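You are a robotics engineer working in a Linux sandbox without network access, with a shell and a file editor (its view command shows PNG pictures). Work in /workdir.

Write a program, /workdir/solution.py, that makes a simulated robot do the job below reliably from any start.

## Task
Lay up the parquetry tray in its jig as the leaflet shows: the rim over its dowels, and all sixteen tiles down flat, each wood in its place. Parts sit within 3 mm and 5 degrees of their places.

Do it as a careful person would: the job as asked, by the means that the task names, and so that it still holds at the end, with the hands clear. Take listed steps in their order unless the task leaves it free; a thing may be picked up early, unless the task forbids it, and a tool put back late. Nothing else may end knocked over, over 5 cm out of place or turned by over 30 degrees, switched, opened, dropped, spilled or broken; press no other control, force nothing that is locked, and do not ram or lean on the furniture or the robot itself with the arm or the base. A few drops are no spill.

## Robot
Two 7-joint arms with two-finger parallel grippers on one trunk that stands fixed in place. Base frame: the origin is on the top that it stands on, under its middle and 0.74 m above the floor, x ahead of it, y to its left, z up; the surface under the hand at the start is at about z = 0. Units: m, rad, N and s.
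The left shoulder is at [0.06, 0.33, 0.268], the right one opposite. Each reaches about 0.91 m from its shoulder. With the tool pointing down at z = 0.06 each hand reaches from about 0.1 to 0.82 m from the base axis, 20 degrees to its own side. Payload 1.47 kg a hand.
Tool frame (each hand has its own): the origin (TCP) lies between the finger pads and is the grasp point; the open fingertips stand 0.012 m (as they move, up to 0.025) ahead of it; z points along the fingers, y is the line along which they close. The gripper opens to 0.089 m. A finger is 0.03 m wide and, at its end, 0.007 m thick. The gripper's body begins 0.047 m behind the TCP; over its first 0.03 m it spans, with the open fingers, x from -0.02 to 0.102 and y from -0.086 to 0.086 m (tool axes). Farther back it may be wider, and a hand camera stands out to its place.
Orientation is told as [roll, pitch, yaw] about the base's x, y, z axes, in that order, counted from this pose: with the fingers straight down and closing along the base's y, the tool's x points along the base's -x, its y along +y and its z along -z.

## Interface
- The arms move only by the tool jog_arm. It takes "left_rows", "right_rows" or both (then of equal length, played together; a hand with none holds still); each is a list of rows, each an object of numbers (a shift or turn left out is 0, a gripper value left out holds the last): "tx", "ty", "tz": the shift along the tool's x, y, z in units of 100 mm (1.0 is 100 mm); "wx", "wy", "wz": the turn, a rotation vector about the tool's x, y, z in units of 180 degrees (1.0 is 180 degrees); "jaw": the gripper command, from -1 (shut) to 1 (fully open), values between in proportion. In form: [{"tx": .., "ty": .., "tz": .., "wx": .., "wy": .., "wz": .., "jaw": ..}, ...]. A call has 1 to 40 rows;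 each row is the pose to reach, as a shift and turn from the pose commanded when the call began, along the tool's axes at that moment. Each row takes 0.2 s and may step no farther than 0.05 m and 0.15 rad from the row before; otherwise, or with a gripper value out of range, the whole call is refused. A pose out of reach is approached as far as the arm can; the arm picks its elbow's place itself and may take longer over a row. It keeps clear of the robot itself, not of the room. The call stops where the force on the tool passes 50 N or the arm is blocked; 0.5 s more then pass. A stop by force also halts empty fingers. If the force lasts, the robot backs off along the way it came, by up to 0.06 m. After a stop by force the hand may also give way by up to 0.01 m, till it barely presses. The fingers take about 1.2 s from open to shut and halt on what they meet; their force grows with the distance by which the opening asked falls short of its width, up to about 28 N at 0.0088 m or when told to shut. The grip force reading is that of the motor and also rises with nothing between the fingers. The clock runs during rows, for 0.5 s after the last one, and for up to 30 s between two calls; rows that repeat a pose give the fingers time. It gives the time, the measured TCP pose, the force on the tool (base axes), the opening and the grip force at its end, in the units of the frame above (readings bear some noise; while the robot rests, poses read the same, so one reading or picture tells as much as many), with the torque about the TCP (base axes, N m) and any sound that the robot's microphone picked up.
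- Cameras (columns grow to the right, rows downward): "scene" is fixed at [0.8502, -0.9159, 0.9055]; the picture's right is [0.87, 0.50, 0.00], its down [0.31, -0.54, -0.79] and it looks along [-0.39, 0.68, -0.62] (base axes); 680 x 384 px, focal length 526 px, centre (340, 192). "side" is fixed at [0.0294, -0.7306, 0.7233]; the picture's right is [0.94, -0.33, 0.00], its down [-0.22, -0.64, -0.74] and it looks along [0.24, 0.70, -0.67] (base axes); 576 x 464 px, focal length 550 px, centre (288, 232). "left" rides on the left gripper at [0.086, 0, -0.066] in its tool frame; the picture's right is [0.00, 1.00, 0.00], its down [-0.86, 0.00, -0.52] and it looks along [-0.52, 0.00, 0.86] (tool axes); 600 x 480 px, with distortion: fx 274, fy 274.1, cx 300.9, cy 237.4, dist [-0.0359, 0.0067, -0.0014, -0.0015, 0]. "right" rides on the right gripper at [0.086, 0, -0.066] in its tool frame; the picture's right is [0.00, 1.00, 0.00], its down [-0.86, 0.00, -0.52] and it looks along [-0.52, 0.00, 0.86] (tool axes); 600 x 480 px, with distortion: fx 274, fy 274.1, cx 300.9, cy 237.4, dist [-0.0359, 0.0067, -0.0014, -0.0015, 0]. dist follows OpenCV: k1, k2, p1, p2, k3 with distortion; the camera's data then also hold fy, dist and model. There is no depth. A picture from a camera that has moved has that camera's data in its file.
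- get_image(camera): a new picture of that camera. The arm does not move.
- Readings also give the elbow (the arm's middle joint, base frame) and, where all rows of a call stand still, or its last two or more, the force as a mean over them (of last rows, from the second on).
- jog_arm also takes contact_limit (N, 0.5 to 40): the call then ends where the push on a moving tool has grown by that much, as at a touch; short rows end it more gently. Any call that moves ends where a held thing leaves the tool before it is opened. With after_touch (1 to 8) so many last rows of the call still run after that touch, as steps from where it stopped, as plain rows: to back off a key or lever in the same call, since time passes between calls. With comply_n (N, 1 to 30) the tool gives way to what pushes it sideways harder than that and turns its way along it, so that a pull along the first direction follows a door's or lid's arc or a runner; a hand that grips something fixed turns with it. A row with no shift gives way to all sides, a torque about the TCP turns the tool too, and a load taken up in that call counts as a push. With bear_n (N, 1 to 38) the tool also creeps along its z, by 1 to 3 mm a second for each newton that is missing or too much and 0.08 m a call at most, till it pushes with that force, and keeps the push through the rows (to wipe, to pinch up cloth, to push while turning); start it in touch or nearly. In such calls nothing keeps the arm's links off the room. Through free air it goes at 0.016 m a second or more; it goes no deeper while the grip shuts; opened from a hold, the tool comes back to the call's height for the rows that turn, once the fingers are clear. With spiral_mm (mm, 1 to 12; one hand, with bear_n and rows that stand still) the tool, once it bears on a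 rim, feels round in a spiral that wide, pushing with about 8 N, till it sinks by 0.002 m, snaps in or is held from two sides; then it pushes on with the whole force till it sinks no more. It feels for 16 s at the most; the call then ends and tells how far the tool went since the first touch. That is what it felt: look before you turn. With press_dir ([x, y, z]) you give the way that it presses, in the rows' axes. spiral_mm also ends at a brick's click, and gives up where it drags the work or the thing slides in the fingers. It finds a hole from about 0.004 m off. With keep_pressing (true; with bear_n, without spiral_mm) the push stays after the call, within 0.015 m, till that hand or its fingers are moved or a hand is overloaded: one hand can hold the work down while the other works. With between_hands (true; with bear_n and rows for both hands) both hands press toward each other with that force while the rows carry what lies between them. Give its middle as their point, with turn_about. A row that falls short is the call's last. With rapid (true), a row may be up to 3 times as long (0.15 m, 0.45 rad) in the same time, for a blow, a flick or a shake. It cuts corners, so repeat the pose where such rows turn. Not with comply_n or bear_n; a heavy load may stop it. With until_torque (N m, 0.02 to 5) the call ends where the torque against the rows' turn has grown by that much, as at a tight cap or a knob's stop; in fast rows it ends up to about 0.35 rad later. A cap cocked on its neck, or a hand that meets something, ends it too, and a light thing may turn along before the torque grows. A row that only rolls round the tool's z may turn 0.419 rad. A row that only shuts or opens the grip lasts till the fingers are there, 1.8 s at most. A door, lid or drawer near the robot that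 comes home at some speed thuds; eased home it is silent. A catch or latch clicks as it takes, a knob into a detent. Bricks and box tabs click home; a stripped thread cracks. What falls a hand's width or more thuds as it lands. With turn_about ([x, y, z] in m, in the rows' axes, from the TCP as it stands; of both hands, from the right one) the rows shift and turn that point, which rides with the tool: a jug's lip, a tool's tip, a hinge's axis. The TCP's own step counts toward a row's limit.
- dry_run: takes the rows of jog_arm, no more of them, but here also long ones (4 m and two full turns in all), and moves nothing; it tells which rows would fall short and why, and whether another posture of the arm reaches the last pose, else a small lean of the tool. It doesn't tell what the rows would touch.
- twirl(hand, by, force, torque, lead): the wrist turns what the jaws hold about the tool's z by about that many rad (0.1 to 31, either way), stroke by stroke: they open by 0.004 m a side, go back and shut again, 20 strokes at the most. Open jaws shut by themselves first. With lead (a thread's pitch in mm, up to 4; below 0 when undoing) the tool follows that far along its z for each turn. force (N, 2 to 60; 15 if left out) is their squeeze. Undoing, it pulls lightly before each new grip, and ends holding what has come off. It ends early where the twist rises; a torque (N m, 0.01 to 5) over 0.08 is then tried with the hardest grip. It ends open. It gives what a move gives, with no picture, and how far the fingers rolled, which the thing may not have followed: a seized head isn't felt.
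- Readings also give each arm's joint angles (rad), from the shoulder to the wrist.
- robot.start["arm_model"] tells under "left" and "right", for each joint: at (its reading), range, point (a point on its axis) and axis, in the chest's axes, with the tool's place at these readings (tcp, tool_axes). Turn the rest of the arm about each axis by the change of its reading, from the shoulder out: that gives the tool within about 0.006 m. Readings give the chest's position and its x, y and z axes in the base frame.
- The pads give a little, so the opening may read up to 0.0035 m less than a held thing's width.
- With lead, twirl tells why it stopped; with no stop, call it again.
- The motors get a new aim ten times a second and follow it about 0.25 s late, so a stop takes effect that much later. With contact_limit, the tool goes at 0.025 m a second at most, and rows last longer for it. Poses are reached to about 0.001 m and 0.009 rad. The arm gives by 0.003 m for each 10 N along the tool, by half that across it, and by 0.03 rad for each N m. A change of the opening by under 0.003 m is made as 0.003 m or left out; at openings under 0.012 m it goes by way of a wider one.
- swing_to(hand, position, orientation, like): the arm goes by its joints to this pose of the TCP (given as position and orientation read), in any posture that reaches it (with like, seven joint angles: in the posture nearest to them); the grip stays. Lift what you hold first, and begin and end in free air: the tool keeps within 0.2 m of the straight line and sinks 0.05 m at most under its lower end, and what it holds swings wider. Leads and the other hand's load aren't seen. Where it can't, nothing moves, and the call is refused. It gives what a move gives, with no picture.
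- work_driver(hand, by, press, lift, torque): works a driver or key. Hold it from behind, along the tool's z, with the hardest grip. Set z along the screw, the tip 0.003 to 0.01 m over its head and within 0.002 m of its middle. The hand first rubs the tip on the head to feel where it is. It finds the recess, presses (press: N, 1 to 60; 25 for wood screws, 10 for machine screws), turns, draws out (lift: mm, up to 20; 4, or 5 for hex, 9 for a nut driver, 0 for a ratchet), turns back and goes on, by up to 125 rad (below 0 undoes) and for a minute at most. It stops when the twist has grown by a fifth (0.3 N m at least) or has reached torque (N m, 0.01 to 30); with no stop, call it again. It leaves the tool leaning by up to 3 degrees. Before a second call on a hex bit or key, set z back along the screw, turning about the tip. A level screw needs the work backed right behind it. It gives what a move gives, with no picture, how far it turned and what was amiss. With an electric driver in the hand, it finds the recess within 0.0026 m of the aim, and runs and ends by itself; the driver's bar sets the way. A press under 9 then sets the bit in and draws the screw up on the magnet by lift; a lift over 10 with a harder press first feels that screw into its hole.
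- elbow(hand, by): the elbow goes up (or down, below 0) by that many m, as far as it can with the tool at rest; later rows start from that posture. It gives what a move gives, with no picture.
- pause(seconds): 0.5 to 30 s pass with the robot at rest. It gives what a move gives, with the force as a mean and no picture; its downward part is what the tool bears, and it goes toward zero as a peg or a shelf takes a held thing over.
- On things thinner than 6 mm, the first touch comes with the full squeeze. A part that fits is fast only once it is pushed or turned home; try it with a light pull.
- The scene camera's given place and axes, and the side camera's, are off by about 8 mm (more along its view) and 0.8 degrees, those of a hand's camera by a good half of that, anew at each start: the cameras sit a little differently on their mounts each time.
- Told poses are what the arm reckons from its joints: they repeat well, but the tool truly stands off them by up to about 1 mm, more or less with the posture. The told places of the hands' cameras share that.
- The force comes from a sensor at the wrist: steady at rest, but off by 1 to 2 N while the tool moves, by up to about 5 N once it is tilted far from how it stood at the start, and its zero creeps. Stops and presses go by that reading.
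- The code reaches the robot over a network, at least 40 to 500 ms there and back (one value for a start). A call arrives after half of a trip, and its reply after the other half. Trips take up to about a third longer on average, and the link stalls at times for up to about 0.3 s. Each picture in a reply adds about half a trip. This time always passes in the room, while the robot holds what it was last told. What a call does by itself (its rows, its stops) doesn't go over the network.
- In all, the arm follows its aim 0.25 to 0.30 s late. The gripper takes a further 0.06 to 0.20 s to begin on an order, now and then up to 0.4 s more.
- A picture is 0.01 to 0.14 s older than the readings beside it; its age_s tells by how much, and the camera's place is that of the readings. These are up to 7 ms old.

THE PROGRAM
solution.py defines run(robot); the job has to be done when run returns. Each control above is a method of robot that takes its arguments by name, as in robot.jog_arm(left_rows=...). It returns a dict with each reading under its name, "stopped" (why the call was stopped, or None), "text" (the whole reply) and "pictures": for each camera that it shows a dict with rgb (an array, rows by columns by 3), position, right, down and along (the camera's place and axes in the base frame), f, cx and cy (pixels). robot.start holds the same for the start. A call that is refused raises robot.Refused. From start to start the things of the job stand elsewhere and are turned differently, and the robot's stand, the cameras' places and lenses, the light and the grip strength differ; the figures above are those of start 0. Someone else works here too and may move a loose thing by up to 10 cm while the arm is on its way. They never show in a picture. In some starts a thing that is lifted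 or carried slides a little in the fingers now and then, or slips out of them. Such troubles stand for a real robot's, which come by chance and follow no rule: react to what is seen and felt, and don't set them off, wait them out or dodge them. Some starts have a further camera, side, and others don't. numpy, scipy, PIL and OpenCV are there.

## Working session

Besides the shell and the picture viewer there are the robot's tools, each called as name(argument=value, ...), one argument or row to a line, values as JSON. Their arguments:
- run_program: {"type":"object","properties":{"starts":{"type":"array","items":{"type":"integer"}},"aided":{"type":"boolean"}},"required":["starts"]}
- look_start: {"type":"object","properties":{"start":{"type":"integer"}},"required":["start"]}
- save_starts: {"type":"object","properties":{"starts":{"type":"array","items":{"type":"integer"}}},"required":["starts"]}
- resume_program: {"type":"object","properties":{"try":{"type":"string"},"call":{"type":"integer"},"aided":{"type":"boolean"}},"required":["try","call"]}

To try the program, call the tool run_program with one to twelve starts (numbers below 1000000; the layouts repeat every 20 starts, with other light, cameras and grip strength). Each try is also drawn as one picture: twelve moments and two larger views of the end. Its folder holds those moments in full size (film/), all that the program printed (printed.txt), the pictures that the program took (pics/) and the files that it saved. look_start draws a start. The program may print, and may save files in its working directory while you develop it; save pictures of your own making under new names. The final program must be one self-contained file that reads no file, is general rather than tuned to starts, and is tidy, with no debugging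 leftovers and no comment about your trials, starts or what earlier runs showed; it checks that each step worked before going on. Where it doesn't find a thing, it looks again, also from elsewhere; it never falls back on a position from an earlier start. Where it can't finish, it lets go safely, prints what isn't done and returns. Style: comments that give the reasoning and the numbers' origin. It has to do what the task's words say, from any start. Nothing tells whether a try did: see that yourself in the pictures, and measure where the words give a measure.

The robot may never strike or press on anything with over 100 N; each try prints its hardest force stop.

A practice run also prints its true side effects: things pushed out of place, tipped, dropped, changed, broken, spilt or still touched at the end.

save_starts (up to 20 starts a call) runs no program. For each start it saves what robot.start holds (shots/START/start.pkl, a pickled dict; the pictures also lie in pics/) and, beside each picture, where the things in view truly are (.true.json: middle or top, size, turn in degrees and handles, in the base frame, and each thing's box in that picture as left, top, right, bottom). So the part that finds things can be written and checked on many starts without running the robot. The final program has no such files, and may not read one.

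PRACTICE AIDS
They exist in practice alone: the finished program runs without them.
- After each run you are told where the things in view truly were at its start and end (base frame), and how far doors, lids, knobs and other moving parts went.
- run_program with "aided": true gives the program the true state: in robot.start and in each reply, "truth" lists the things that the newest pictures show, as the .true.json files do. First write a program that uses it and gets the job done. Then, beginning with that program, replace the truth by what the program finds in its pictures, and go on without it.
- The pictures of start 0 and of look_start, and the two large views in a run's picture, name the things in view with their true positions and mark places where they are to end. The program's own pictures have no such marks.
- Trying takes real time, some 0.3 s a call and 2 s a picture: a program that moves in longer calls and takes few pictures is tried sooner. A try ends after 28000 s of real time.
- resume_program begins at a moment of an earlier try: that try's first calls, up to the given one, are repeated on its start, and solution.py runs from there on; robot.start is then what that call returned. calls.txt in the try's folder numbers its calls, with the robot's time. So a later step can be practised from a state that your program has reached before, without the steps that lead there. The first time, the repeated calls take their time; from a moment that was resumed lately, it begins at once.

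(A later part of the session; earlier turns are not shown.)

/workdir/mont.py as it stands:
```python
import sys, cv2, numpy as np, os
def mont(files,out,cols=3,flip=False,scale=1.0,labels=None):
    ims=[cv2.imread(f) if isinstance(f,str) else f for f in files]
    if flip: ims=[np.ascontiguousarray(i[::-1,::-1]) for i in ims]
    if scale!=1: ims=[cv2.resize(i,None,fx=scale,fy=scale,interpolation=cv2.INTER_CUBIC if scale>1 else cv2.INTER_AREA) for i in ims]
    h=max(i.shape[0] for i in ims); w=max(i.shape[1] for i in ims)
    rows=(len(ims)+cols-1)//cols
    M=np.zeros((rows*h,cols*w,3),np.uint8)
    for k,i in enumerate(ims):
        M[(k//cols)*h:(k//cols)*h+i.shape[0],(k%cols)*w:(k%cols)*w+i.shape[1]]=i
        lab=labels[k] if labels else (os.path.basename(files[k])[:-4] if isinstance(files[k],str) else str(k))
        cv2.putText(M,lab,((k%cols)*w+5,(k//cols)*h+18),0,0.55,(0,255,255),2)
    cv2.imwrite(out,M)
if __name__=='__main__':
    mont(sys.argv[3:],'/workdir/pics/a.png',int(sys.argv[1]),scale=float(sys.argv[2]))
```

View /workdir/pics/a.png

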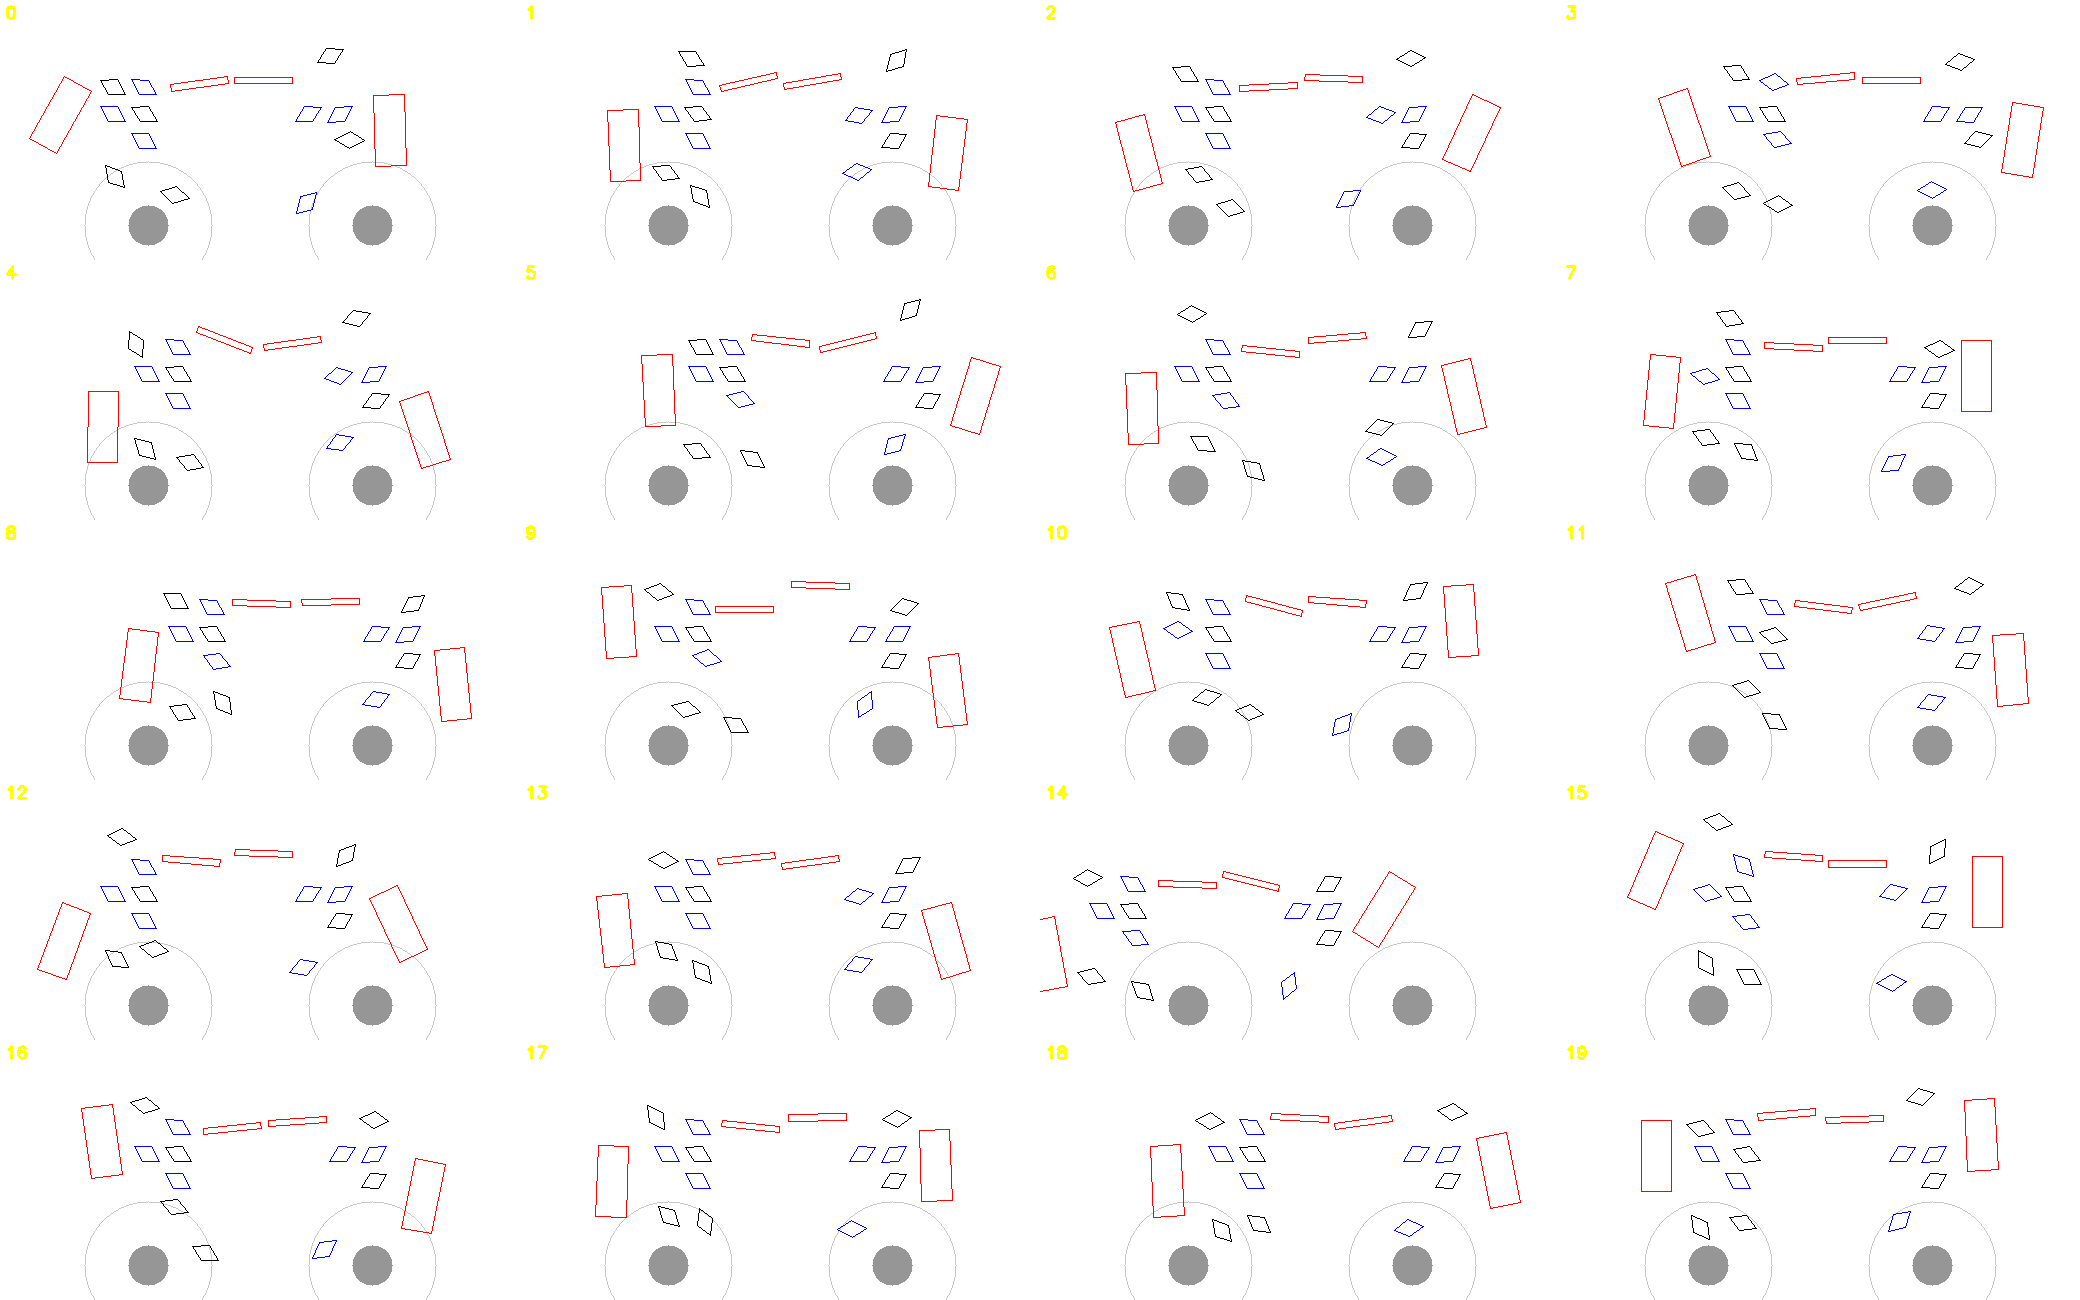

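View /workdir/pics/b.png

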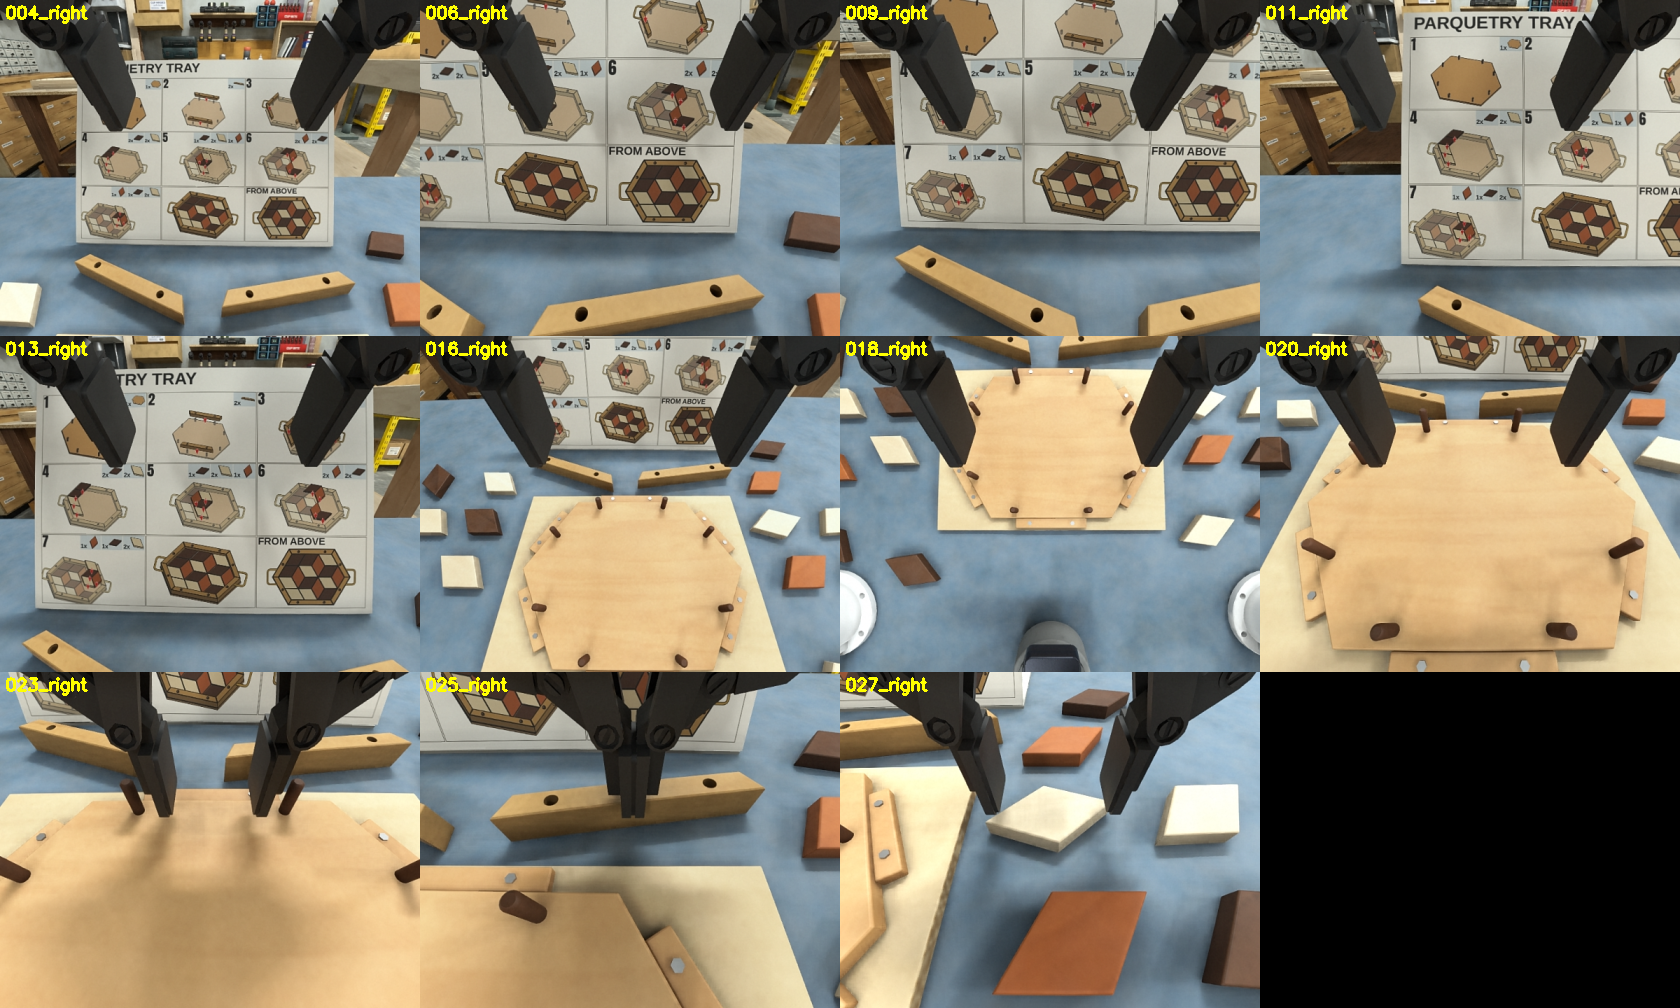

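```bash
cd /workdir && grep -n -A12 'touch' runs/005_start4/out.txt | head -40 | cut -c1-900; python3 - <<'E'
import pickle,numpy as np
for s in range(20):
    st=pickle.load(open(f'shots/{s}/start.pkl','rb'))
    print(s,st['left_position'],st['right_position'],list(st['pictures']))
print(st['arm_model']['left']['range']); print(st.keys()); print({k:v for k,v in st['pictures']['left'].items() if k!='rgb'})
E
```

```text
88:--- touch
89-right go [0.29 0.   0.07] err [ 0.2 -0.2  0. ] [ 2. -1.  2.] [0.883, 0.059, 0.077, 2.489, -0.009, 0.592, 0.093] 0.0887 [0.2, 0.2, -0.1] None 67.5
90-right go [0.29 0.   0.05] err [ 0.  -0.5  0. ] [ 2. -1.  2.] [0.881, 0.115, 0.079, 2.498, -0.017, 0.529, 0.099] 0.0887 [0.2, 0.1, 0.2] None 69.1
91-right go [0.29  0.    0.015] err [ 0.3 -0.3 16.2] [0. 0. 2.] [0.88, 0.171, 0.079, 2.499, -0.03, 0.471, 0.11] 0.0887 [0.1, -0.3, 1.5] stopped in row 1 (right hand): the force on the tool changed by as much as was asked; the commanded pose now lies on the row's line, as far along as the tool got 71.0
92-time_s: 71.0
93-left_position: [0.0595, 0.6997, 0.2495]
94-left_orientation: [0.0, -0.002, -1.571]
95-left_ft_force: [-0.4, -0.3, -0.5]
96-left_ft_torque: [0.05, -0.06, -0.01]
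97-left_finger_gap: 0.0887
98-left_gripper_force: 0.0
99-left_joint angles: [-1.517, -0.349, -0.049, 2.328, -0.017, 1.164, 0.016]
100-left_elbow: [0.0548, 0.2789, 0.5611]
0 [0.4118, 0.4909, 0.2698] [0.4629, 0.0078, 0.3441] ['scene', 'right', 'left', 'side']
1 [0.3573, 0.2942, 0.3349] [0.3839, -0.076, 0.3058] ['scene', 'right', 'left', 'side']
2 [0.4295, 0.3171, 0.2729] [0.5084, -0.0185, 0.3294] ['scene', 'right', 'left', 'side']
3 [0.4344, 0.1595, 0.2708] [0.4206, -0.1921, 0.2687] ['scene', 'right', 'left', 'side']
4 [0.3471, 0.3058, 0.3505] [0.462, -0.0255, 0.2515] ['scene', 'right', 'left', 'side']
5 [0.352, 0.1711, 0.3528] [0.365, -0.1407, 0.3447] ['scene', 'right', 'left', 'side']
6 [0.3621, 0.2879, 0.3509] [0.382, -0.0863, 0.3288] ['scene', 'right', 'left', 'side']
7 [0.4179, 0.374, 0.2607] [0.3888, -0.0519, 0.2975] ['scene', 'right', 'left', 'side']
8 [0.4401, 0.1425, 0.2639] [0.4196, -0.1959, 0.2616] ['scene', 'right', 'left', 'side']
9 [0.4551, 0.419, 0.2906] [0.3893, -0.0403, 0.3159] ['scene', 'right', 'left', 'side']
10 [0.4442, 0.389, 0.2949] [0.3899, -0.037, 0.293] ['scene', 'right', 'left', 'side']
11 [0.3567, 0.1615, 0.3524] [0.4121, -0.2098, 0.251] ['scene', 'right', 'left', 'side']
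12 [0.3716, 0.5221, 0.3247] [0.3888, 0.0432, 0.3414] ['scene', 'right', 'left', 'side']
13 [0.4851, 0.4103, 0.2927] [0.4616, -0.0381, 0.2598] ['scene', 'right', 'left', 'side']
14 [0.0685, 0.7304, 0.3485] [0.3865, 0.0597, 0.2873] ['scene', 'right', 'left', 'side']
15 [0.4287, 0.3666, 0.2954] [0.4596, -0.0548, 0.2575] ['scene', 'right', 'left', 'side']
16 [0.3927, 0.2444, 0.2742] [0.3837, -0.0779, 0.3346] ['scene', 'right', 'left', 'side']
17 [0.3696, 0.2781, 0.3266] [0.3906, -0.0296, 0.2962] ['scene', 'right', 'left', 'side']
18 [0.4103, 0.2131, 0.3105] [0.4379, -0.1497, 0.2627] ['scene', 'right', 'left', 'side']
19 [0.469, 0.384, 0.2463] [0.5646, -0.031, 0.2706] ['scene', 'right', 'left', 'side']
[[-3.05433, 3.05433], [-2.02458, 2.05949], [-3.05433, 3.05433], [-0.05236, 3.15905], [-3.05433, 3.05433], [-1.65806, 3.10669], [-3.05433, 3.05433]]
dict_keys(['stopped', 'text', 'time_s', 'left_position', 'left_orientation', 'left_ft_force', 'left_ft_torque', 'left_finger_gap', 'left_gripper_force', 'left_joint angles', 'left_elbow', 'right_position', 'right_orientation', 'right_ft_force', 'right_ft_torque', 'right_finger_gap', 'right_gripper_force', 'right_joint angles', 'right_elbow', 'chest position', 'chest axes', 'pictures', 'arm_model'])
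{'position': array([0.3811, 0.3842, 0.3122]), 'right': array([ 0.0011,  1.    , -0.0016]), 'down': array([ 8.553e-01, -1.000e-04,  5.181e-01]), 'along': array([ 0.5181, -0.002 , -0.8553]), 'f': 274.0, 'cx': 300.9, 'cy': 237.4, 'fy': 274.1, 'dist': array([-0.0359,  0.0067, -0.0014, -0.0015,  0.    ]), 'model': 'radial', 'age_s': 0.115}
```

```bash
cd /workdir && sed -n 3,66p runs/005_start4/out.txt | cut -c1-170 | sed 's/right hand would fall short://' | awk 'NR<=29 && NR%2==0 || NR>29' | head -60
```

```text
-60 60  row 10, 11, 12, 13 (row 10: the arm would meet the other arm; short by 0.01 m and 0.0 rad; no clear posture reaches the last pose from
-60 135  row 7, 8, 9, 10, 11, 12, 13 (row 7: the arm would meet the robot's body; short by 0.008 m and 0.0 rad; no clear posture reaches the l
-60 225  row 5, 6, 7, 8, 9, 10, 11, 12, 13 (row 5: the arm would meet the robot's body; short by 0.004 m and 0.0 rad; no clear posture reaches
-60 300  row 7, 8, 9, 10, 11, 12, 13 (row 7: the arm would meet the robot's body; short by 0.009 m and 0.0 rad; no clear posture reaches the l
-30 90  row 6, 7, 8, 9, 10, 11, 12, 13 (row 6: the arm would meet the other arm; short by 0.01 m and 0.0 rad; no clear posture reaches the las
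-30 180  row 6, 7, 8, 9, 10, 11, 12, 13 (row 6: the arm would meet the other arm; short by 0.009 m and 0.0 rad; no clear posture reaches the l
-30 270  row 6, 7, 8, 9, 10, 11, 12, 13 (row 6: the arm would meet the other arm; short by 0.009 m and 0.0 rad; no clear posture reaches the l
0 60  row 5, 6, 7, 8, 9, 10, 11, 12, 13 (row 5: the arm would meet the other arm; short by 0.01 m and 0.0 rad; no clear posture reaches the la
0 135  row 5, 6, 7, 8, 9, 10, 11, 12, 13 (row 5: the arm would meet the other arm; short by 0.01 m and 0.0 rad; no clear posture reaches the l
0 225  row 5, 6, 7, 8, 9, 10, 11, 12, 13 (row 5: the arm would meet the other arm; short by 0.01 m and 0.0 rad; no clear posture reaches the l
0 300  row 4, 5, 6, 7, 8, 9, 10, 11, 12, 13 (row 4: the arm would meet the other arm; short by 0.009 m and 0.0 rad; no clear posture reaches t
20 90  row 2, 3, 4, 5, 6, 7, 8, 9, 10, 11, 12, 13 (row 2: the arm would meet the other arm; short by 0.043 m and 0.14 rad; no clear posture re
20 180  row 2, 3, 4, 5, 6, 7, 8, 9, 10, 11, 12, 13 (row 2: the arm would meet the other arm; short by 0.043 m and 0.017 rad; no clear posture 
20 270  row 2, 3, 4, 5, 6, 7, 8, 9, 10, 11, 12, 13 (row 2: the arm would meet the other arm; short by 0.047 m and 0.192 rad; no clear posture 
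right swing [-0.   -0.42 -0.    2.78  0.    0.78 -0.  ] [ 0.36 -0.33  0.12] err [-1.  -0.8 -0.3] [ 7. -3. -0.] [0.007, -0.426, -0.014, 2.791, 0.002, 0.771, -0.009] 0.0887
--- own arm near base
0 45  row 12, 13, 14, 15, 16, 17, 18, 19, 20, 21 (row 12: the arm would meet the robot's body; short by 0.01 m and 0.0 rad; no clear posture r
0 90  row 12, 13, 14, 15, 16, 17, 18, 19, 20, 21 (row 12: the arm would meet the robot's body; short by 0.01 m and 0.0 rad; no clear posture r
0 135  row 13, 14, 15, 16, 17, 18, 19, 20, 21 (row 13: joint 4 at its end (1 is at the shoulder); short by 0.01 m and 0.0 rad; no clear postur
0 180  row 13, 14, 15, 16, 17, 18, 19, 20, 21 (row 13: joint 4 at its end (1 is at the shoulder); short by 0.01 m and 0.0 rad; no clear postur
0 225  row 13, 14, 15, 16, 17, 18, 19, 20, 21 (row 13: joint 4 at its end (1 is at the shoulder); short by 0.01 m and 0.0 rad; no clear postur
0 270  row 13, 14, 15, 16, 17, 18, 19, 20, 21 (row 13: joint 4 at its end (1 is at the shoulder); short by 0.01 m and 0.0 rad; no clear postur
15 45  row 17, 18, 19, 20, 21 (row 17: the arm would meet the robot's body; short by 0.01 m and 0.0 rad; no clear posture reaches the last pos
15 90  row 16, 17, 18, 19, 20, 21 (row 16: the arm would meet the robot's body; short by 0.004 m and 0.0 rad; no clear posture reaches the las
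15 135  row 17, 18, 19, 20, 21 (row 17: joint 4 at its end (1 is at the shoulder); short by 0.01 m and 0.0 rad; no clear posture reaches the l
15 180  row 19, 20, 21 (row 19: the arm would meet the robot's body; short by 0.004 m and 0.0 rad; no clear posture reaches the last pose from
15 225  row 17, 18, 19, 20, 21 (row 17: joint 4 at its end (1 is at the shoulder); short by 0.008 m and 0.0 rad; no clear posture reaches the 
15 270  row 16, 17, 18, 19, 20, 21 (row 16: the arm would meet the robot's body; short by 0.004 m and 0.0 rad; no clear posture reaches the la
30 45  row 18, 19, 20, 21 (row 18: the arm would meet the robot's body; short by 0.006 m and 0.0 rad; no clear posture reaches the last pose f
30 90  row 17, 18, 19, 20, 21 (row 17: the arm would meet the robot's body; short by 0.008 m and 0.0 rad; no clear posture reaches the last po
30 135  row 18, 19, 20, 21 (row 18: the arm would meet the robot's body; short by 0.006 m and 0.0 rad; no clear posture reaches the last pose 
30 180 every row is in reach
30 225  row 18, 19, 20, 21 (row 18: the arm would meet the robot's body; short by 0.006 m and 0.0 rad; no clear posture reaches the last pose 
30 270  row 17, 18, 19, 20, 21 (row 17: the arm would meet the robot's body; short by 0.008 m and 0.0 rad; no clear posture reaches the last p
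--- near pole
right swing [ 0.9  -0.21 -0.    2.6   0.    0.75  0.03] [ 0.28 -0.05  0.12] err [0.1 0.6 0.3] [-5.  2.  2.] [0.873, -0.204, 0.035, 2.597, 0.009, 0.754, 0.024] 0.0887 [0.1
0 60  row 14, 15, 16, 17, 18 (row 14: the arm would meet the robot's body; short by 0.005 m and 0.0 rad; no clear posture reaches the last pos
0 135  row 17, 18 (row 17: the arm would meet the robot's body; short by 0.004 m and 0.0 rad; no clear posture reaches the last pose from here
0 180  row 14, 15, 16, 17, 18 (row 14: the arm would meet the robot's body; short by 0.005 m and 0.0 rad; no clear posture reaches the last po
0 225  row 14, 15, 16, 17, 18 (row 14: the arm would meet the robot's body; short by 0.012 m and 0.0 rad; no clear posture reaches the last po
0 300  row 12, 13, 14, 15, 16, 17, 18 (row 12: the arm would meet the robot's body; short by 0.004 m and 0.0 rad; no clear posture reaches the
-0.06 60 every row is in reach
-0.06 135  row 17, 18 (row 17: the arm would meet the robot's body; short by 0.01 m and 0.0 rad; no clear posture reaches the last pose from h
-0.06 180  row 15, 16, 17, 18 (row 15: the arm would meet the robot's body; short by 0.011 m and 0.0 rad; no clear posture reaches the last po
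-0.06 225 every row is in reach
-0.06 300  row 18 (row 18: the arm would meet the robot's body; short by 0.009 m and 0.0 rad; no clear posture reaches the last pose from here
--- small steps
right go [0.29 0.   0.07] err [-0.5  0.5 -0.2] [0. 0. 2.] [0.888, 0.063, 0.073, 2.487, -0.009, 0.593, 0.096] 0.0887 [0.1, -0.1, 0.0] None 29.7
right go [0.2903 0.     0.07  ] err [-0.7  0.2 -0.1] [ 1. -1.  2.] [0.888, 0.061, 0.073, 2.487, -0.007, 0.592, 0.094] 0.0887 [0.0, 0.0, 0.1] None 31.3
```

```bash
mkdir -p /workdir/src && cd /workdir/src && cat > a_geom.py <<'E'
"""Lay up the parquetry tray: two rails and two ends over the dowels, then sixteen tiles.

Units are metres, radians and newtons; a pose is a 4 x 4 matrix in the base frame.
"""
import itertools

import cv2
import numpy as np
from scipy.spatial.transform import Rotation

# ------------------------------------------------------------------------------ geometry

MM = 0.001
DEG = np.pi / 180
SIN60 = np.sqrt(3) / 2
UP = np.array([0.0, 0.0, 1.0])


def frame(position=(0, 0, 0), axes=np.eye(3)):
    pose = np.eye(4)
    pose[:3, :3], pose[:3, 3] = axes, position
    return pose


def flat(x=0.0, y=0.0, z=0.0, yaw=0.0):
    c, s = np.cos(yaw), np.sin(yaw)
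    return frame((x, y, z), [[c, -s, 0], [s, c, 0], [0, 0, 1]])


def nudge(twist):
    """The pose for a shift and a rotation vector."""
    return frame(twist[:3], cv2.Rodrigues(np.array(twist[3:], float))[0])


def twist_of(pose):
    return np.r_[pose[:3, 3], Rotation.from_matrix(pose[:3, :3]).as_rotvec()]


def inverse(pose):
    return frame(-pose[:3, :3].T @ pose[:3, 3], pose[:3, :3].T)


def apply(pose, points):
    return np.asarray(points) @ pose[:3, :3].T + pose[:3, 3]


def shifted(pose, x=0.0, y=0.0, z=0.0):
    return frame(pose[:3, 3] + (x, y, z), pose[:3, :3])


def yaw_of(pose):
    return np.arctan2(pose[1, 0], pose[0, 0])


def wrap(angle, period=2 * np.pi):
    return (angle + period / 2) % period - period / 2


def unit(vectors):
    return vectors / np.maximum(np.linalg.norm(vectors, axis=-1, keepdims=True), 1e-12)


def apart(a, b):
    """The level distance between two poses."""
    return np.linalg.norm(a[:2, 3] - b[:2, 3])


def box(x0, x1, y0, y1):
    return [(x0, y0), (x1, y0), (x1, y1), (x0, y1)]


def circle(centre, radius, count=16):
    angles = np.arange(count) * 2 * np.pi / count
    return np.add(centre, radius * np.c_[np.cos(angles), np.sin(angles)])


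class Prism:
    """A convex outline drawn out from z0 to z1, with its edges rounded."""

    def __init__(self, outline, z0, z1, rounding=0.5 * MM, joint=None, foot=True):
        """`joint` numbers a side that lies against another prism and so shows no edge.
        Without `foot`, the lower edges are hidden or too faint to be used."""
        self.outline, self.top, self.rounding = np.array(outline, float), z1, rounding
        count = len(self.outline)
        along = unit(np.roll(self.outline, -1, 0) - self.outline)
        out = np.c_[along[:, 1], -along[:, 0], np.zeros(count)]
        out *= np.sign(cv2.contourArea(self.outline.astype(np.float32), True))
        self.normals = np.vstack([out, UP, -UP])
        self.offsets = np.r_[(out[:, :2] * self.outline).sum(1), z1, -z0]
        before = np.roll(out, 1, 0)
        core = np.c_[self.outline, np.zeros(count)]
        core -= rounding * (out + before) / (1 + (out * before).sum(1, keepdims=True))
        high, low = core + (z1 - rounding) * UP, core + (z0 + rounding) * UP
        edges = []
        for i in range(count):
            j = (i + 1) % count
            if i != joint:
                edges.append((high[i], high[j], out[i], UP, count < 16))
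                if foot:
                    edges.append((low[i], low[j], out[i], -UP, False))
                if j != joint and (foot or count == 16):
                    edges.append((low[j], high[j], out[i], out[j], False))
        self.start, self.end, self.face_a, self.face_b, self.crease = map(np.array, zip(*edges))

    def distance(self, points):
        """How far points lie outside (a lower bound; below zero inside)."""
        return (points @ self.normals.T - self.offsets).max(-1)

    def hides(self, eye, points, grow):
        """Whether the lines of sight pass through the prism, grown sideways. Its top is
        taken as 2 mm lower, so that it hides no edge that lies level with it."""
        offsets = self.offsets + np.r_[np.full(len(self.outline), grow), -2 * MM, 0]
        rate = (points - eye) @ self.normals.T
        reach = (offsets - self.normals @ eye) / np.where(rate == 0, 1e-12, rate)
        enter = np.where(rate < 0, reach, 0).max(1)
        return enter < np.minimum(np.where(rate >= 0, reach, 1).min(1), 1)

    def edge_points(self, eye, spacing):
        """Points, tangents and weights along the edges that show from the eye, `spacing`
        rad apart. A rounded crease shows less sharply than an outline, and counts half."""
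        sight = unit(eye - self.start)
        a, b = (sight * self.face_a).sum(1), (sight * self.face_b).sum(1)
        outline = (a > 0) != (b > 0)
        counts = np.linalg.norm(sight - unit(eye - self.end), axis=1) / spacing
        counts = np.maximum(counts.astype(int), len(self.outline) == 16)
        counts *= outline | (self.crease & (np.minimum(a, b) > 0.1))
        index = np.repeat(np.arange(len(counts)), counts)
        share = np.concatenate([(np.arange(n) + 0.75) / (n + 0.5) for n in counts])
        span = (self.end - self.start)[index]
        points = self.start[index] + span * share[:, None]
        middle = unit(self.face_a + self.face_b)[index]
        grazed = unit(np.cross(span, points - eye))
        grazed *= np.sign((grazed * middle).sum(1, keepdims=True))
        points += self.rounding * np.where(outline[index, None], grazed, middle)
        return points, unit(span), np.where(outline[index], 1.0, 0.5)


class Part:
    """A rigid thing at a pose: prisms, and the mouths of holes as (x, y, z)."""

    def __init__(self, kind, pose, wood=None):
        self.kind, self.pose, self.wood = kind, pose, wood
        self.prisms, self.holes = SHAPES[kind], HOLES.get(kind, ())

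    def distance(self, points):
        points = apply(inverse(self.pose), points)
        return min(prism.distance(points).min() for prism in self.prisms)

    def hides(self, eye, points, grow=1 * MM):
        back = inverse(self.pose)
        eye, points = apply(back, eye), apply(back, points)
        return np.any([prism.hides(eye, points, grow) for prism in self.prisms], axis=0)

    def edge_points(self, eye, spacing):
        eye, found = apply(inverse(self.pose), eye), []
        for prism in self.prisms:
            points, tangents, weights = prism.edge_points(eye, spacing)
            for other in self.prisms:
                if other is not prism and len(points):
                    weights = weights * ~other.hides(eye, points, 1 * MM)
            found.append((points, tangents, weights))
        for hole in self.holes:
            ring = np.c_[circle((0, 0), 1), np.zeros(16)]
            found.append((hole + HOLE_RADIUS * ring, np.cross(UP, ring), np.ones(16)))
        points, tangents, weights = map(np.concatenate, zip(*found))
        shown = weights > 0
        return (apply(self.pose, points[shown]), tangents[shown] @ self.pose[:3, :3].T,
                weights[shown])


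E
cat > b_kit.py <<'E'
# ------------------------------------------------------------------------------- the kit
# Sizes are those of the parts as the hand cameras measure them. The tray is a hexagon on a
# triangular lattice of 50 mm, whose rows lie 43.3 mm apart; the tiles are 0.3 mm smaller.

PITCH = 50 * MM
ROW = PITCH * SIN60
TILE_SIDE = 49.7 * MM
TILE_WIDTH = TILE_SIDE * SIN60
TILE_HEIGHT = 14 * MM
RIM_WIDTH, RIM_HEIGHT = 18 * MM, 26 * MM
MITRE = RIM_WIDTH / np.sqrt(3)
BOARD_TOP, FLOOR, DOWEL_TOP = 9 * MM, 19 * MM, 44 * MM
HOLE_RADIUS = 4.4 * MM
RAIL_HALF, LEG = 85.25 * MM, 120.8 * MM

# The jig's x points away from the robot and its y along the tray. A rail's x runs along it
# and its y to the inner side. An end's origin is its outer corner, its x points outward.
RAIL_AT, END_AT = 95.85 * MM, 146.2 * MM
DOWELS = [(i * x, j * y) for x, y in ((RAIL_AT, 50 * MM), (47.8 * MM, 108.15 * MM))
          for i in (1, -1) for j in (1, -1)]


def leg_point(side, along, inward):
    return along * np.array([-0.5, side * SIN60]) + inward * np.array([-SIN60, -side * 0.5])


HANDLE = [(-20 * MM, -37 * MM), (21 * MM, -31 * MM), (21 * MM, 31 * MM), (-20 * MM, 37 * MM)]
SHAPES = {
    'jig': [Prism(box(-0.125, 0.125, -0.17, 0.17), 0, BOARD_TOP),
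            Prism(MM * np.array([(0, -147.4), (106.2, -86.1), (106.2, 86.1), (0, 147.4),
                                 (-106.2, 86.1), (-106.2, -86.1)]), BOARD_TOP, FLOOR, foot=False)]
           + [Prism(circle(at, 4 * MM), FLOOR, DOWEL_TOP, 1 * MM, foot=False) for at in DOWELS],
    'tile': [Prism(TILE_SIDE * np.array([(SIN60, 0), (0, 0.5), (-SIN60, 0), (0, -0.5)]),
                   0, TILE_HEIGHT, 1 * MM)],
    'rail': [Prism([(-RAIL_HALF, -RIM_WIDTH / 2), (RAIL_HALF, -RIM_WIDTH / 2),
                    (RAIL_HALF - MITRE, RIM_WIDTH / 2), (MITRE - RAIL_HALF, RIM_WIDTH / 2)],
                   0, RIM_HEIGHT)],
    'end': [Prism([leg_point(side, 0, 0), leg_point(side, LEG, 0),
                   leg_point(side, LEG - MITRE, RIM_WIDTH), leg_point(side, MITRE, RIM_WIDTH)],
                  0, RIM_HEIGHT, joint=3) for side in (1, -1)],
}
HOLES = {'rail': [np.array([side * 50 * MM, 0, RIM_HEIGHT]) for side in (1, -1)],
         'end': [np.r_[leg_point(side, LEG / 2, RIM_WIDTH / 2), RIM_HEIGHT] for side in (1, -1)]}

# The leaflet stands like a tent: 425 mm wide, its face leaning back by 30 degrees to a ridge
# 270 mm high. The prism lies on its side, with its origin in the middle of the front foot.
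LEAFLET_HALF = 0.213
SHAPES['leaflet'] = [Prism([(0, 0), (0.3, 0), (0.15, 0.27)], -LEAFLET_HALF, LEAFLET_HALF)]
ON_ITS_SIDE = nudge([0, 0, 0, 90 * DEG, 0, 0])


E
cat > c_vision.py <<'E'
# -------------------------------------------------------------------------------- vision

# The hand camera as the task gives it, in the tool frame; calibration corrects it.
ALONG = unit(np.array([-0.5176, 0, 0.8556]))
MOUNT = frame((0.086, 0, -0.066), np.array([(0, 1, 0), np.cross(ALONG, (0, 1, 0)), ALONG]).T)
HAND_ROW = 415      # below this row of a picture the gripper's body and links begin
EDGE_STEP = 4       # the least change of colour per pixel that counts as an edge


def tip_ahead(gap):
    """How far the fingertips stand ahead of the TCP: they swing on links as they open."""
    return MM * np.interp(gap / MM, (0, 22.4, 44.5, 58.1, 75, 88.7),
                          (24.2, 25.2, 23.6, 21.4, 17, 12))


def finger_prisms(gap):
    """What the fingers and their links hide, in the tool frame."""
    tip = tip_ahead(gap)
    return [Prism(box(-0.016, 0.016, side * gap / 2, side * (gap / 2 + thick)),
                  tip - far, tip - near + 2 * MM)
            for side in (1, -1)
            for thick, near, far in ((0.008, 0, 0.024), (0.016, 0.016, 0.05), (0.05, 0.04, 0.07))]


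class View:
    """A picture of a hand camera, with the tool's pose at that moment."""

    def __init__(self, picture, arm):
        self.arm, self.tool, self.fingers = arm, arm.pose, finger_prisms(arm.gap)
        self.image = cv2.GaussianBlur(picture['rgb'].astype(np.float32), (0, 0), 0.7)
        self.focal = np.array([picture['f'], picture.get('fy', picture['f'])])
        self.centre = np.array([picture['cx'], picture['cy']])
        self.distortion = picture.get('dist', np.zeros(5))

    @property
    def camera(self):
        return self.tool @ self.arm.mount

    def project(self, points):
        points = apply(inverse(self.camera), points)
        depth = np.maximum(points[..., 2], 1 * MM)
        x, y = np.clip(points[..., 0] / depth, -2, 2), np.clip(points[..., 1] / depth, -2, 2)
        k1, k2, p1, p2, k3 = self.distortion
        r = x * x + y * y
        scale = 1 + r * (k1 + r * (k2 + r * k3))
        return self.centre + self.focal * np.stack(
            [x * scale + 2 * p1 * x * y + p2 * (r + 2 * x * x),
             y * scale + 2 * p2 * x * y + p1 * (r + 2 * y * y)], -1)

    def sample(self, pixels):
        """The colours at an (n, m, 2) array of pixels."""
        return cv2.remap(self.image, pixels.astype(np.float32), None, cv2.INTER_LINEAR,
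                         borderMode=cv2.BORDER_REPLICATE)

    def shows(self, points, others=()):
        """Which points lie in the picture, hidden by neither the fingers nor other parts."""
        pixels = self.project(points)
        shown = ((pixels > 5) & (pixels < (self.image.shape[1] - 5, HAND_ROW))).all(1)
        in_tool = apply(inverse(self.tool), points)
        for finger in self.fingers:
            shown &= ~finger.hides(self.arm.mount[:3, 3], in_tool, 1.5 * MM)
        for other in others:
            shown &= ~other.hides(self.camera[:3, 3], points)
        return shown

    def edge_errors(self, part, others, window):
        """Compare the part's edges with the picture's, looking `window` pixels to each side.

        Returns the edge points, the change of their errors per metre that they move, the
        errors in pixels, and their weights (zero where the picture has no edge)."""
        points, tangents, weights = part.edge_points(self.camera[:3, 3], 5 / self.focal[0])
        shown = self.shows(points, [other for other in others if other is not part])
        points, tangents, weights = points[shown], tangents[shown], weights[shown]
        if not len(points):
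            return points, points, weights, weights
        pixels = self.project(points)
        slopes = (self.project(points[:, None] + 1e-4 * np.eye(3)) - pixels[:, None]) / 1e-4
        along = unit((slopes * tangents[:, :, None]).sum(1))
        across = np.c_[-along[:, 1], along[:, 0]]
        offsets = np.arange(-window - 1, window + 1.1, 0.5)
        lines = pixels[:, None] + offsets[:, None] * across[:, None]
        colours = sum(self.sample(lines + k * along[:, None]) for k in (-1, 0, 1)) / 3
        steps = np.linalg.norm(colours[:, 2:] - colours[:, :-2], axis=2)
        before, step, after, offsets = steps[:, :-2], steps[:, 1:-1], steps[:, 2:], offsets[2:-2]
        # Of the peaks, a strong and near one is the likeliest; a parabola gives its middle.
        merit = np.sqrt(step) * np.exp(-0.5 * (offsets / window) ** 2)
        merit *= (step > before) & (step >= after) & (step > EDGE_STEP)
        best = np.arange(len(points)), merit.argmax(1)
        bend = np.minimum(before - 2 * step + after, -1e-6)[best]
        found = offsets[best[1]] + 0.25 * np.clip((before - after)[best] / bend, -1, 1)
        weights = weights * np.minimum(step[best] / 15, 1) * (merit[best] > 0)
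        return points, (slopes * across[:, None]).sum(2), -found, weights

    def colour_of(self, part, others=()):
        """The median colour of a tile's upper face, or None if it is hidden."""
        spots = np.vstack([circle((0, 0), radius * MM) * (1.5, 1) for radius in (5, 10, 14)])
        spots = apply(part.pose, np.c_[spots, np.full(len(spots), TILE_HEIGHT)])
        spots = spots[self.shows(spots, [other for other in others if other is not part])]
        return np.median(self.sample(self.project(spots)[None])[0], 0) if len(spots) > 8 else None


def twist_slopes(pose, points, slopes):
    """How edge errors change as the points shift and turn with the given frame."""
    slopes = slopes @ pose[:3, :3]
    return np.c_[slopes, np.cross(apply(inverse(pose), points), slopes)]


def robust_step(jacobian, errors, weights, value, spread, window):
    """One Gauss-Newton step that discounts stray edges and trusts zero within `spread`."""
    prior, step = np.asarray(spread, float) ** -2, np.zeros(len(value))
    for _ in range(6):
        trust = 2 * weights / (1 + ((errors + jacobian @ step) / (0.45 * window)) ** 2) ** 2
        step = -np.linalg.solve(jacobian.T @ (trust[:, None] * jacobian) + np.diag(prior),
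                                jacobian.T @ (trust * errors) + prior * value)
    return step


def matched(errors, weights):
    """The share of the expected edge points that the picture bears out."""
    return np.sum((weights > 0) & (abs(errors) < 1.2)) / max(len(errors), 12)


FIXED = 1e-6
LYING = (0.01, 0.01, FIXED, FIXED, FIXED, 0.2)      # a part can only shift and turn on its base


def fit(part, views, others, spread=LYING, windows=(6, 4, 3, 2, 2)):
    """Move the part till its edges lie on those of the pictures; return how well they do."""
    start, twist = part.pose, np.zeros(6)
    for window in windows:
        points, slopes, errors, weights = map(np.concatenate, zip(
            *(view.edge_errors(part, others, window) for view in views)))
        twist += robust_step(twist_slopes(part.pose, points, slopes), errors, weights,
                             twist, spread, window)
        part.pose = start @ nudge(twist)
    return matched(errors, weights)


def calibrate(arm, jig, views):
    """Find the camera's true mount, and the jig's pose, from views taken all round it.

    The spreads follow the task's figures: a camera sits up to about 10 mm and 0.8 degrees
    off its given place, and a told pose is off by a few tenths of a millimetre."""
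    spread = np.r_[[5 * MM] * 2, 10 * MM, [15e-3] * 3, LYING,
                   ([0.3 * MM] * 3 + [1e-3] * 3) * len(views)]
    value, start, told = np.zeros(len(spread)), jig.pose, [view.tool for view in views]
    for window in (14, 12, 10, 8, 5, 3, 2, 2):
        blocks = []
        for i, view in enumerate(views):
            points, slopes, errors, weights = view.edge_errors(jig, (), window)
            jacobian = np.zeros((len(points), len(value)))
            jacobian[:, :6] = -twist_slopes(view.camera, points, slopes)
            jacobian[:, 6:12] = twist_slopes(jig.pose, points, slopes)
            jacobian[:, 12 + 6 * i:18 + 6 * i] = -twist_slopes(view.tool, points, slopes)
            blocks.append((jacobian, errors, weights))
        jacobian, errors, weights = map(np.concatenate, zip(*blocks))
        value += robust_step(jacobian, errors, weights, value, spread, window)
        arm.mount, jig.pose = MOUNT @ nudge(value[:6]), start @ nudge(value[6:12])
        for view, pose, error in zip(views, told, value[12:].reshape(-1, 6)):
            view.tool = pose @ nudge(error)
    return matched(errors, weights)


# A plan of the table, as far as the arms reach: rows run along x, columns along y.
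CELL = 2.5 * MM
CORNER = np.array([-0.15, -1.0])
GRID = np.stack(np.meshgrid(CORNER[0] + CELL * np.arange(380), CORNER[1] + CELL * np.arange(800),
                            [0.0], indexing='ij'), -1)[:, :, 0]


def blueness(colours):
    return np.log((colours[..., 2] + 8) / (colours[..., 0] + 8))


def table_colour(views):
    """The table is blue, and fills most of what the survey sees within 0.35 m."""
    colours = []
    for view in views:
        points = GRID[::4, ::4].reshape(-1, 3)
        points = points[np.linalg.norm(points[:, :2] - view.camera[:2, 3], axis=1) < 0.35]
        colours.append(view.sample(view.project(points[view.shows(points)])[None])[0])
    colours = np.vstack(colours)
    return np.median(colours[blueness(colours) > np.median(blueness(colours))], 0)


def footprints(view, height):
    """The plan as one view has it: 1 where something of that height stands, -1 on bare
    table, 0 where it can't tell.

    A thing stands on a cell only if the cell's whole column is seen against something that
    isn't table. That takes the slanting view out of the things' outlines."""
    covered = blueness(view.image) < 0.5 * blueness(view.arm.table) - 0.04
    signs = np.where(covered, 1, -1).astype(np.float32)
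    signs[HAND_ROW:] = 0
    for finger in view.fingers:
        pixels = view.project(apply(view.tool, np.vstack([finger.start, finger.end])))
        hull = cv2.convexHull(pixels.astype(np.int32))
        cv2.fillConvexPoly(signs, hull, 0)
        cv2.polylines(signs, [hull], True, 0, 9)
    plan = np.zeros(GRID.shape[:2], np.float32)
    # Farther off than 55 degrees from straight down, things hide too much of each other.
    near = np.linalg.norm(GRID[..., :2] - view.camera[:2, 3], axis=-1) < 1.43 * view.camera[2, 3]
    rows, columns = np.flatnonzero(near.any(1)), np.flatnonzero(near.any(0))
    window = np.s_[rows[0]:rows[-1] + 1, columns[0]:columns[-1] + 1]
    plan[window] = near[window] * np.min([
        cv2.remap(signs, view.project(GRID[window] + z * UP).astype(np.float32), None,
                  cv2.INTER_LINEAR) for z in (1 * MM, height / 2, height - 1 * MM)], 0)
    return plan


def paint(outlines, pose, shape, corner, grow=0.0):
    """A mask of the outlines at that pose, on cells counted from `corner`."""
    mask = np.zeros(shape, np.uint8)
    for outline in outlines:
        points = np.asarray(outline) @ pose[:2, :2].T + pose[:2, 3]
        cells = np.round(16 * (points - corner)[:, ::-1] / CELL).astype(np.int32)
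        cv2.fillConvexPoly(mask, cells, 1, shift=4)
    return cv2.distanceTransform(1 - mask, cv2.DIST_L2, 3) <= grow / CELL


def search(plan, outlines, yaws, least, ignored=()):
    """Poses, best first, where the outlines are covered and a band of table lies round them.
    A perfect match scores 1; half of the band covered, or of the outlines bare, scores 0.5."""
    half = int(max(np.linalg.norm(outline, axis=1).max() for outline in outlines) / CELL) + 5
    shape, corner = (2 * half + 1,) * 2, -half * CELL
    x, y, width, height = cv2.boundingRect((plan > 0).astype(np.uint8))
    if not width:
        return []
    x, y = max(x - 8, 0), max(y - 8, 0)
    plan = plan[y:y + height + 16, x:x + width + 16]
    best, best_yaw = np.full(plan.shape, -1.0), np.zeros(plan.shape)
    for yaw in yaws:
        turn = flat(yaw=yaw)
        inside = ~paint([], turn, shape, corner) & paint(outlines, turn, shape, corner)
        band = paint(outlines, turn, shape, corner, 8 * MM) & ~inside
        band &= ~paint(ignored, turn, shape, corner, 4 * MM)
        kernel = (inside / inside.sum() - band / band.sum()).astype(np.float32) / 2
        score = cv2.filter2D(plan, -1, kernel, borderType=cv2.BORDER_CONSTANT)
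        best_yaw[score > best], best = yaw, np.maximum(score, best)
    found = []
    while best.max() > least:
        row, column = np.unravel_index(best.argmax(), best.shape)
        place = CORNER + CELL * np.array([row + y, column + x])
        found.append((best[row, column], flat(*place, yaw=best_yaw[row, column])))
        cv2.circle(best, (int(column), int(row)), int(0.035 / CELL), -1, -1)
    return found


E
cd .. && cat > tv.py <<'E'
import pickle,sys,time
exec(''.join(open('src/'+f).read() for f in('a_geom.py','b_kit.py','c_vision.py')))
from mont import mont
np.set_printoptions(precision=2,suppress=True,linewidth=200)
class A: pass
def rot(rpy): return Rotation.from_euler('xyz',rpy).as_matrix()@np.diag([-1.,1,-1])
def load(f,hand):
    a=A(); a.mount=MOUNT; V=[]
    for e in pickle.load(open(f,'rb')):
        if 'dist' not in e['pic'] or e['hand']!=hand: continue
        a.pose=frame(e['rep'][hand+'_position'],rot(e['rep'][hand+'_orientation'])); a.gap=e['rep'][hand+'_finger_gap']
        v=View(e['pic'],a); v.tag=e['tag']; V.append(v)
    return a,V
def planimg(p): return cv2.cvtColor((p[::-1,::-1]*127+128).astype(np.uint8),cv2.COLOR_GRAY2BGR)
if __name__=='__main__':
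  ims=[]
  for s in(0,4,6,14):
    a,V=load(f'runs/004_start{s}/log.pkl','right'); S=[v for v in V if v.tag!='cal']; C=[v for v in V if v.tag=='cal']
    a.table=table_colour(S); print(len(S),len(C),a.table,blueness(a.table))
    t=time.time(); P=[footprints(v,BOARD_TOP) for v in S]; print(time.time()-t)
    plan=sum(P)/np.maximum(sum(p!=0 for p in P),1).astype(np.float32)
    t=time.time(); f=search(plan,[SHAPES['jig'][0].outline],np.arange(-40,41,2)*DEG,0.5); print(time.time()-t,[(round(x,2),T[:2,3]*1e3,yaw_of(T)) for x,T in f[:2]])
    jig=Part('jig',f[0][1]); t=time.time(); print(calibrate(a,jig,C),time.time()-t,jig.pose[:2,3]*1e3,yaw_of(jig.pose),twist_of(inverse(MOUNT)@a.mount)*1e3)
    P=[footprints(v,TILE_HEIGHT) for v in S]
    ims+=[planimg(P[0]),planimg(sum(P)/np.maximum(sum(p!=0 for p in P),1))]
  mont(ims,'pics/a.png',2)
E
python3 tv.py
```

```text
2 6 [131.28 154.8  177.31] 0.28551522
0.07466363906860352
0.3014099597930908 [(np.float64(0.95), array([307.5,  95. ]), np.float64(0.0)), (np.float64(0.62), array([305., 130.]), np.float64(0.0))]
0.9171237050578915 0.3400294780731201 [310.56 100.28] -0.0033298085014688067 [-0.44  5.17 -7.85 -1.09 -1.23 -3.12]
2 6 [129.63 153.75 170.19] 0.2583011
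0.0733954906463623
0.3031346797943115 [(np.float64(0.73), array([305.,   0.]), np.float64(0.0)), (np.float64(0.52), array([307.5,  35. ]), np.float64(0.0))]
0.9644110275689223 0.39042115211486816 [309.81   0.03] 0.001347204343791944 [ 1.93  1.91  6.99 -2.07  3.64  0.37]
2 6 [107.57 131.54 152.36] 0.32759845
0.06789779663085938
0.3064994812011719 [(np.float64(0.85), array([307.5,  -7.5]), np.float64(0.0)), (np.float64(0.54), array([270. ,  -7.5]), np.float64(0.0))]
0.9316675165731769 0.3697638511657715 [310.06  -0.16] -0.00026736167206665057 [ 1.39 -0.35  1.41 -2.04 11.84  6.8 ]
2 6 [115.53 143.1  170.12] 0.3660118
0.07025504112243652
0.31327009201049805 []Traceback (most recent call last):
  File "/workdir/tv.py", line 23, in <module>
    jig=Part('jig',f[0][1]); t=time.time(); print(calibrate(a,jig,C),time.time()-t,jig.pose[:2,3]*1e3,yaw_of(jig.pose),twist_of(inverse(MOUNT)@a.mount)*1e3)
                   ~^^^
IndexError: list index out of range
```

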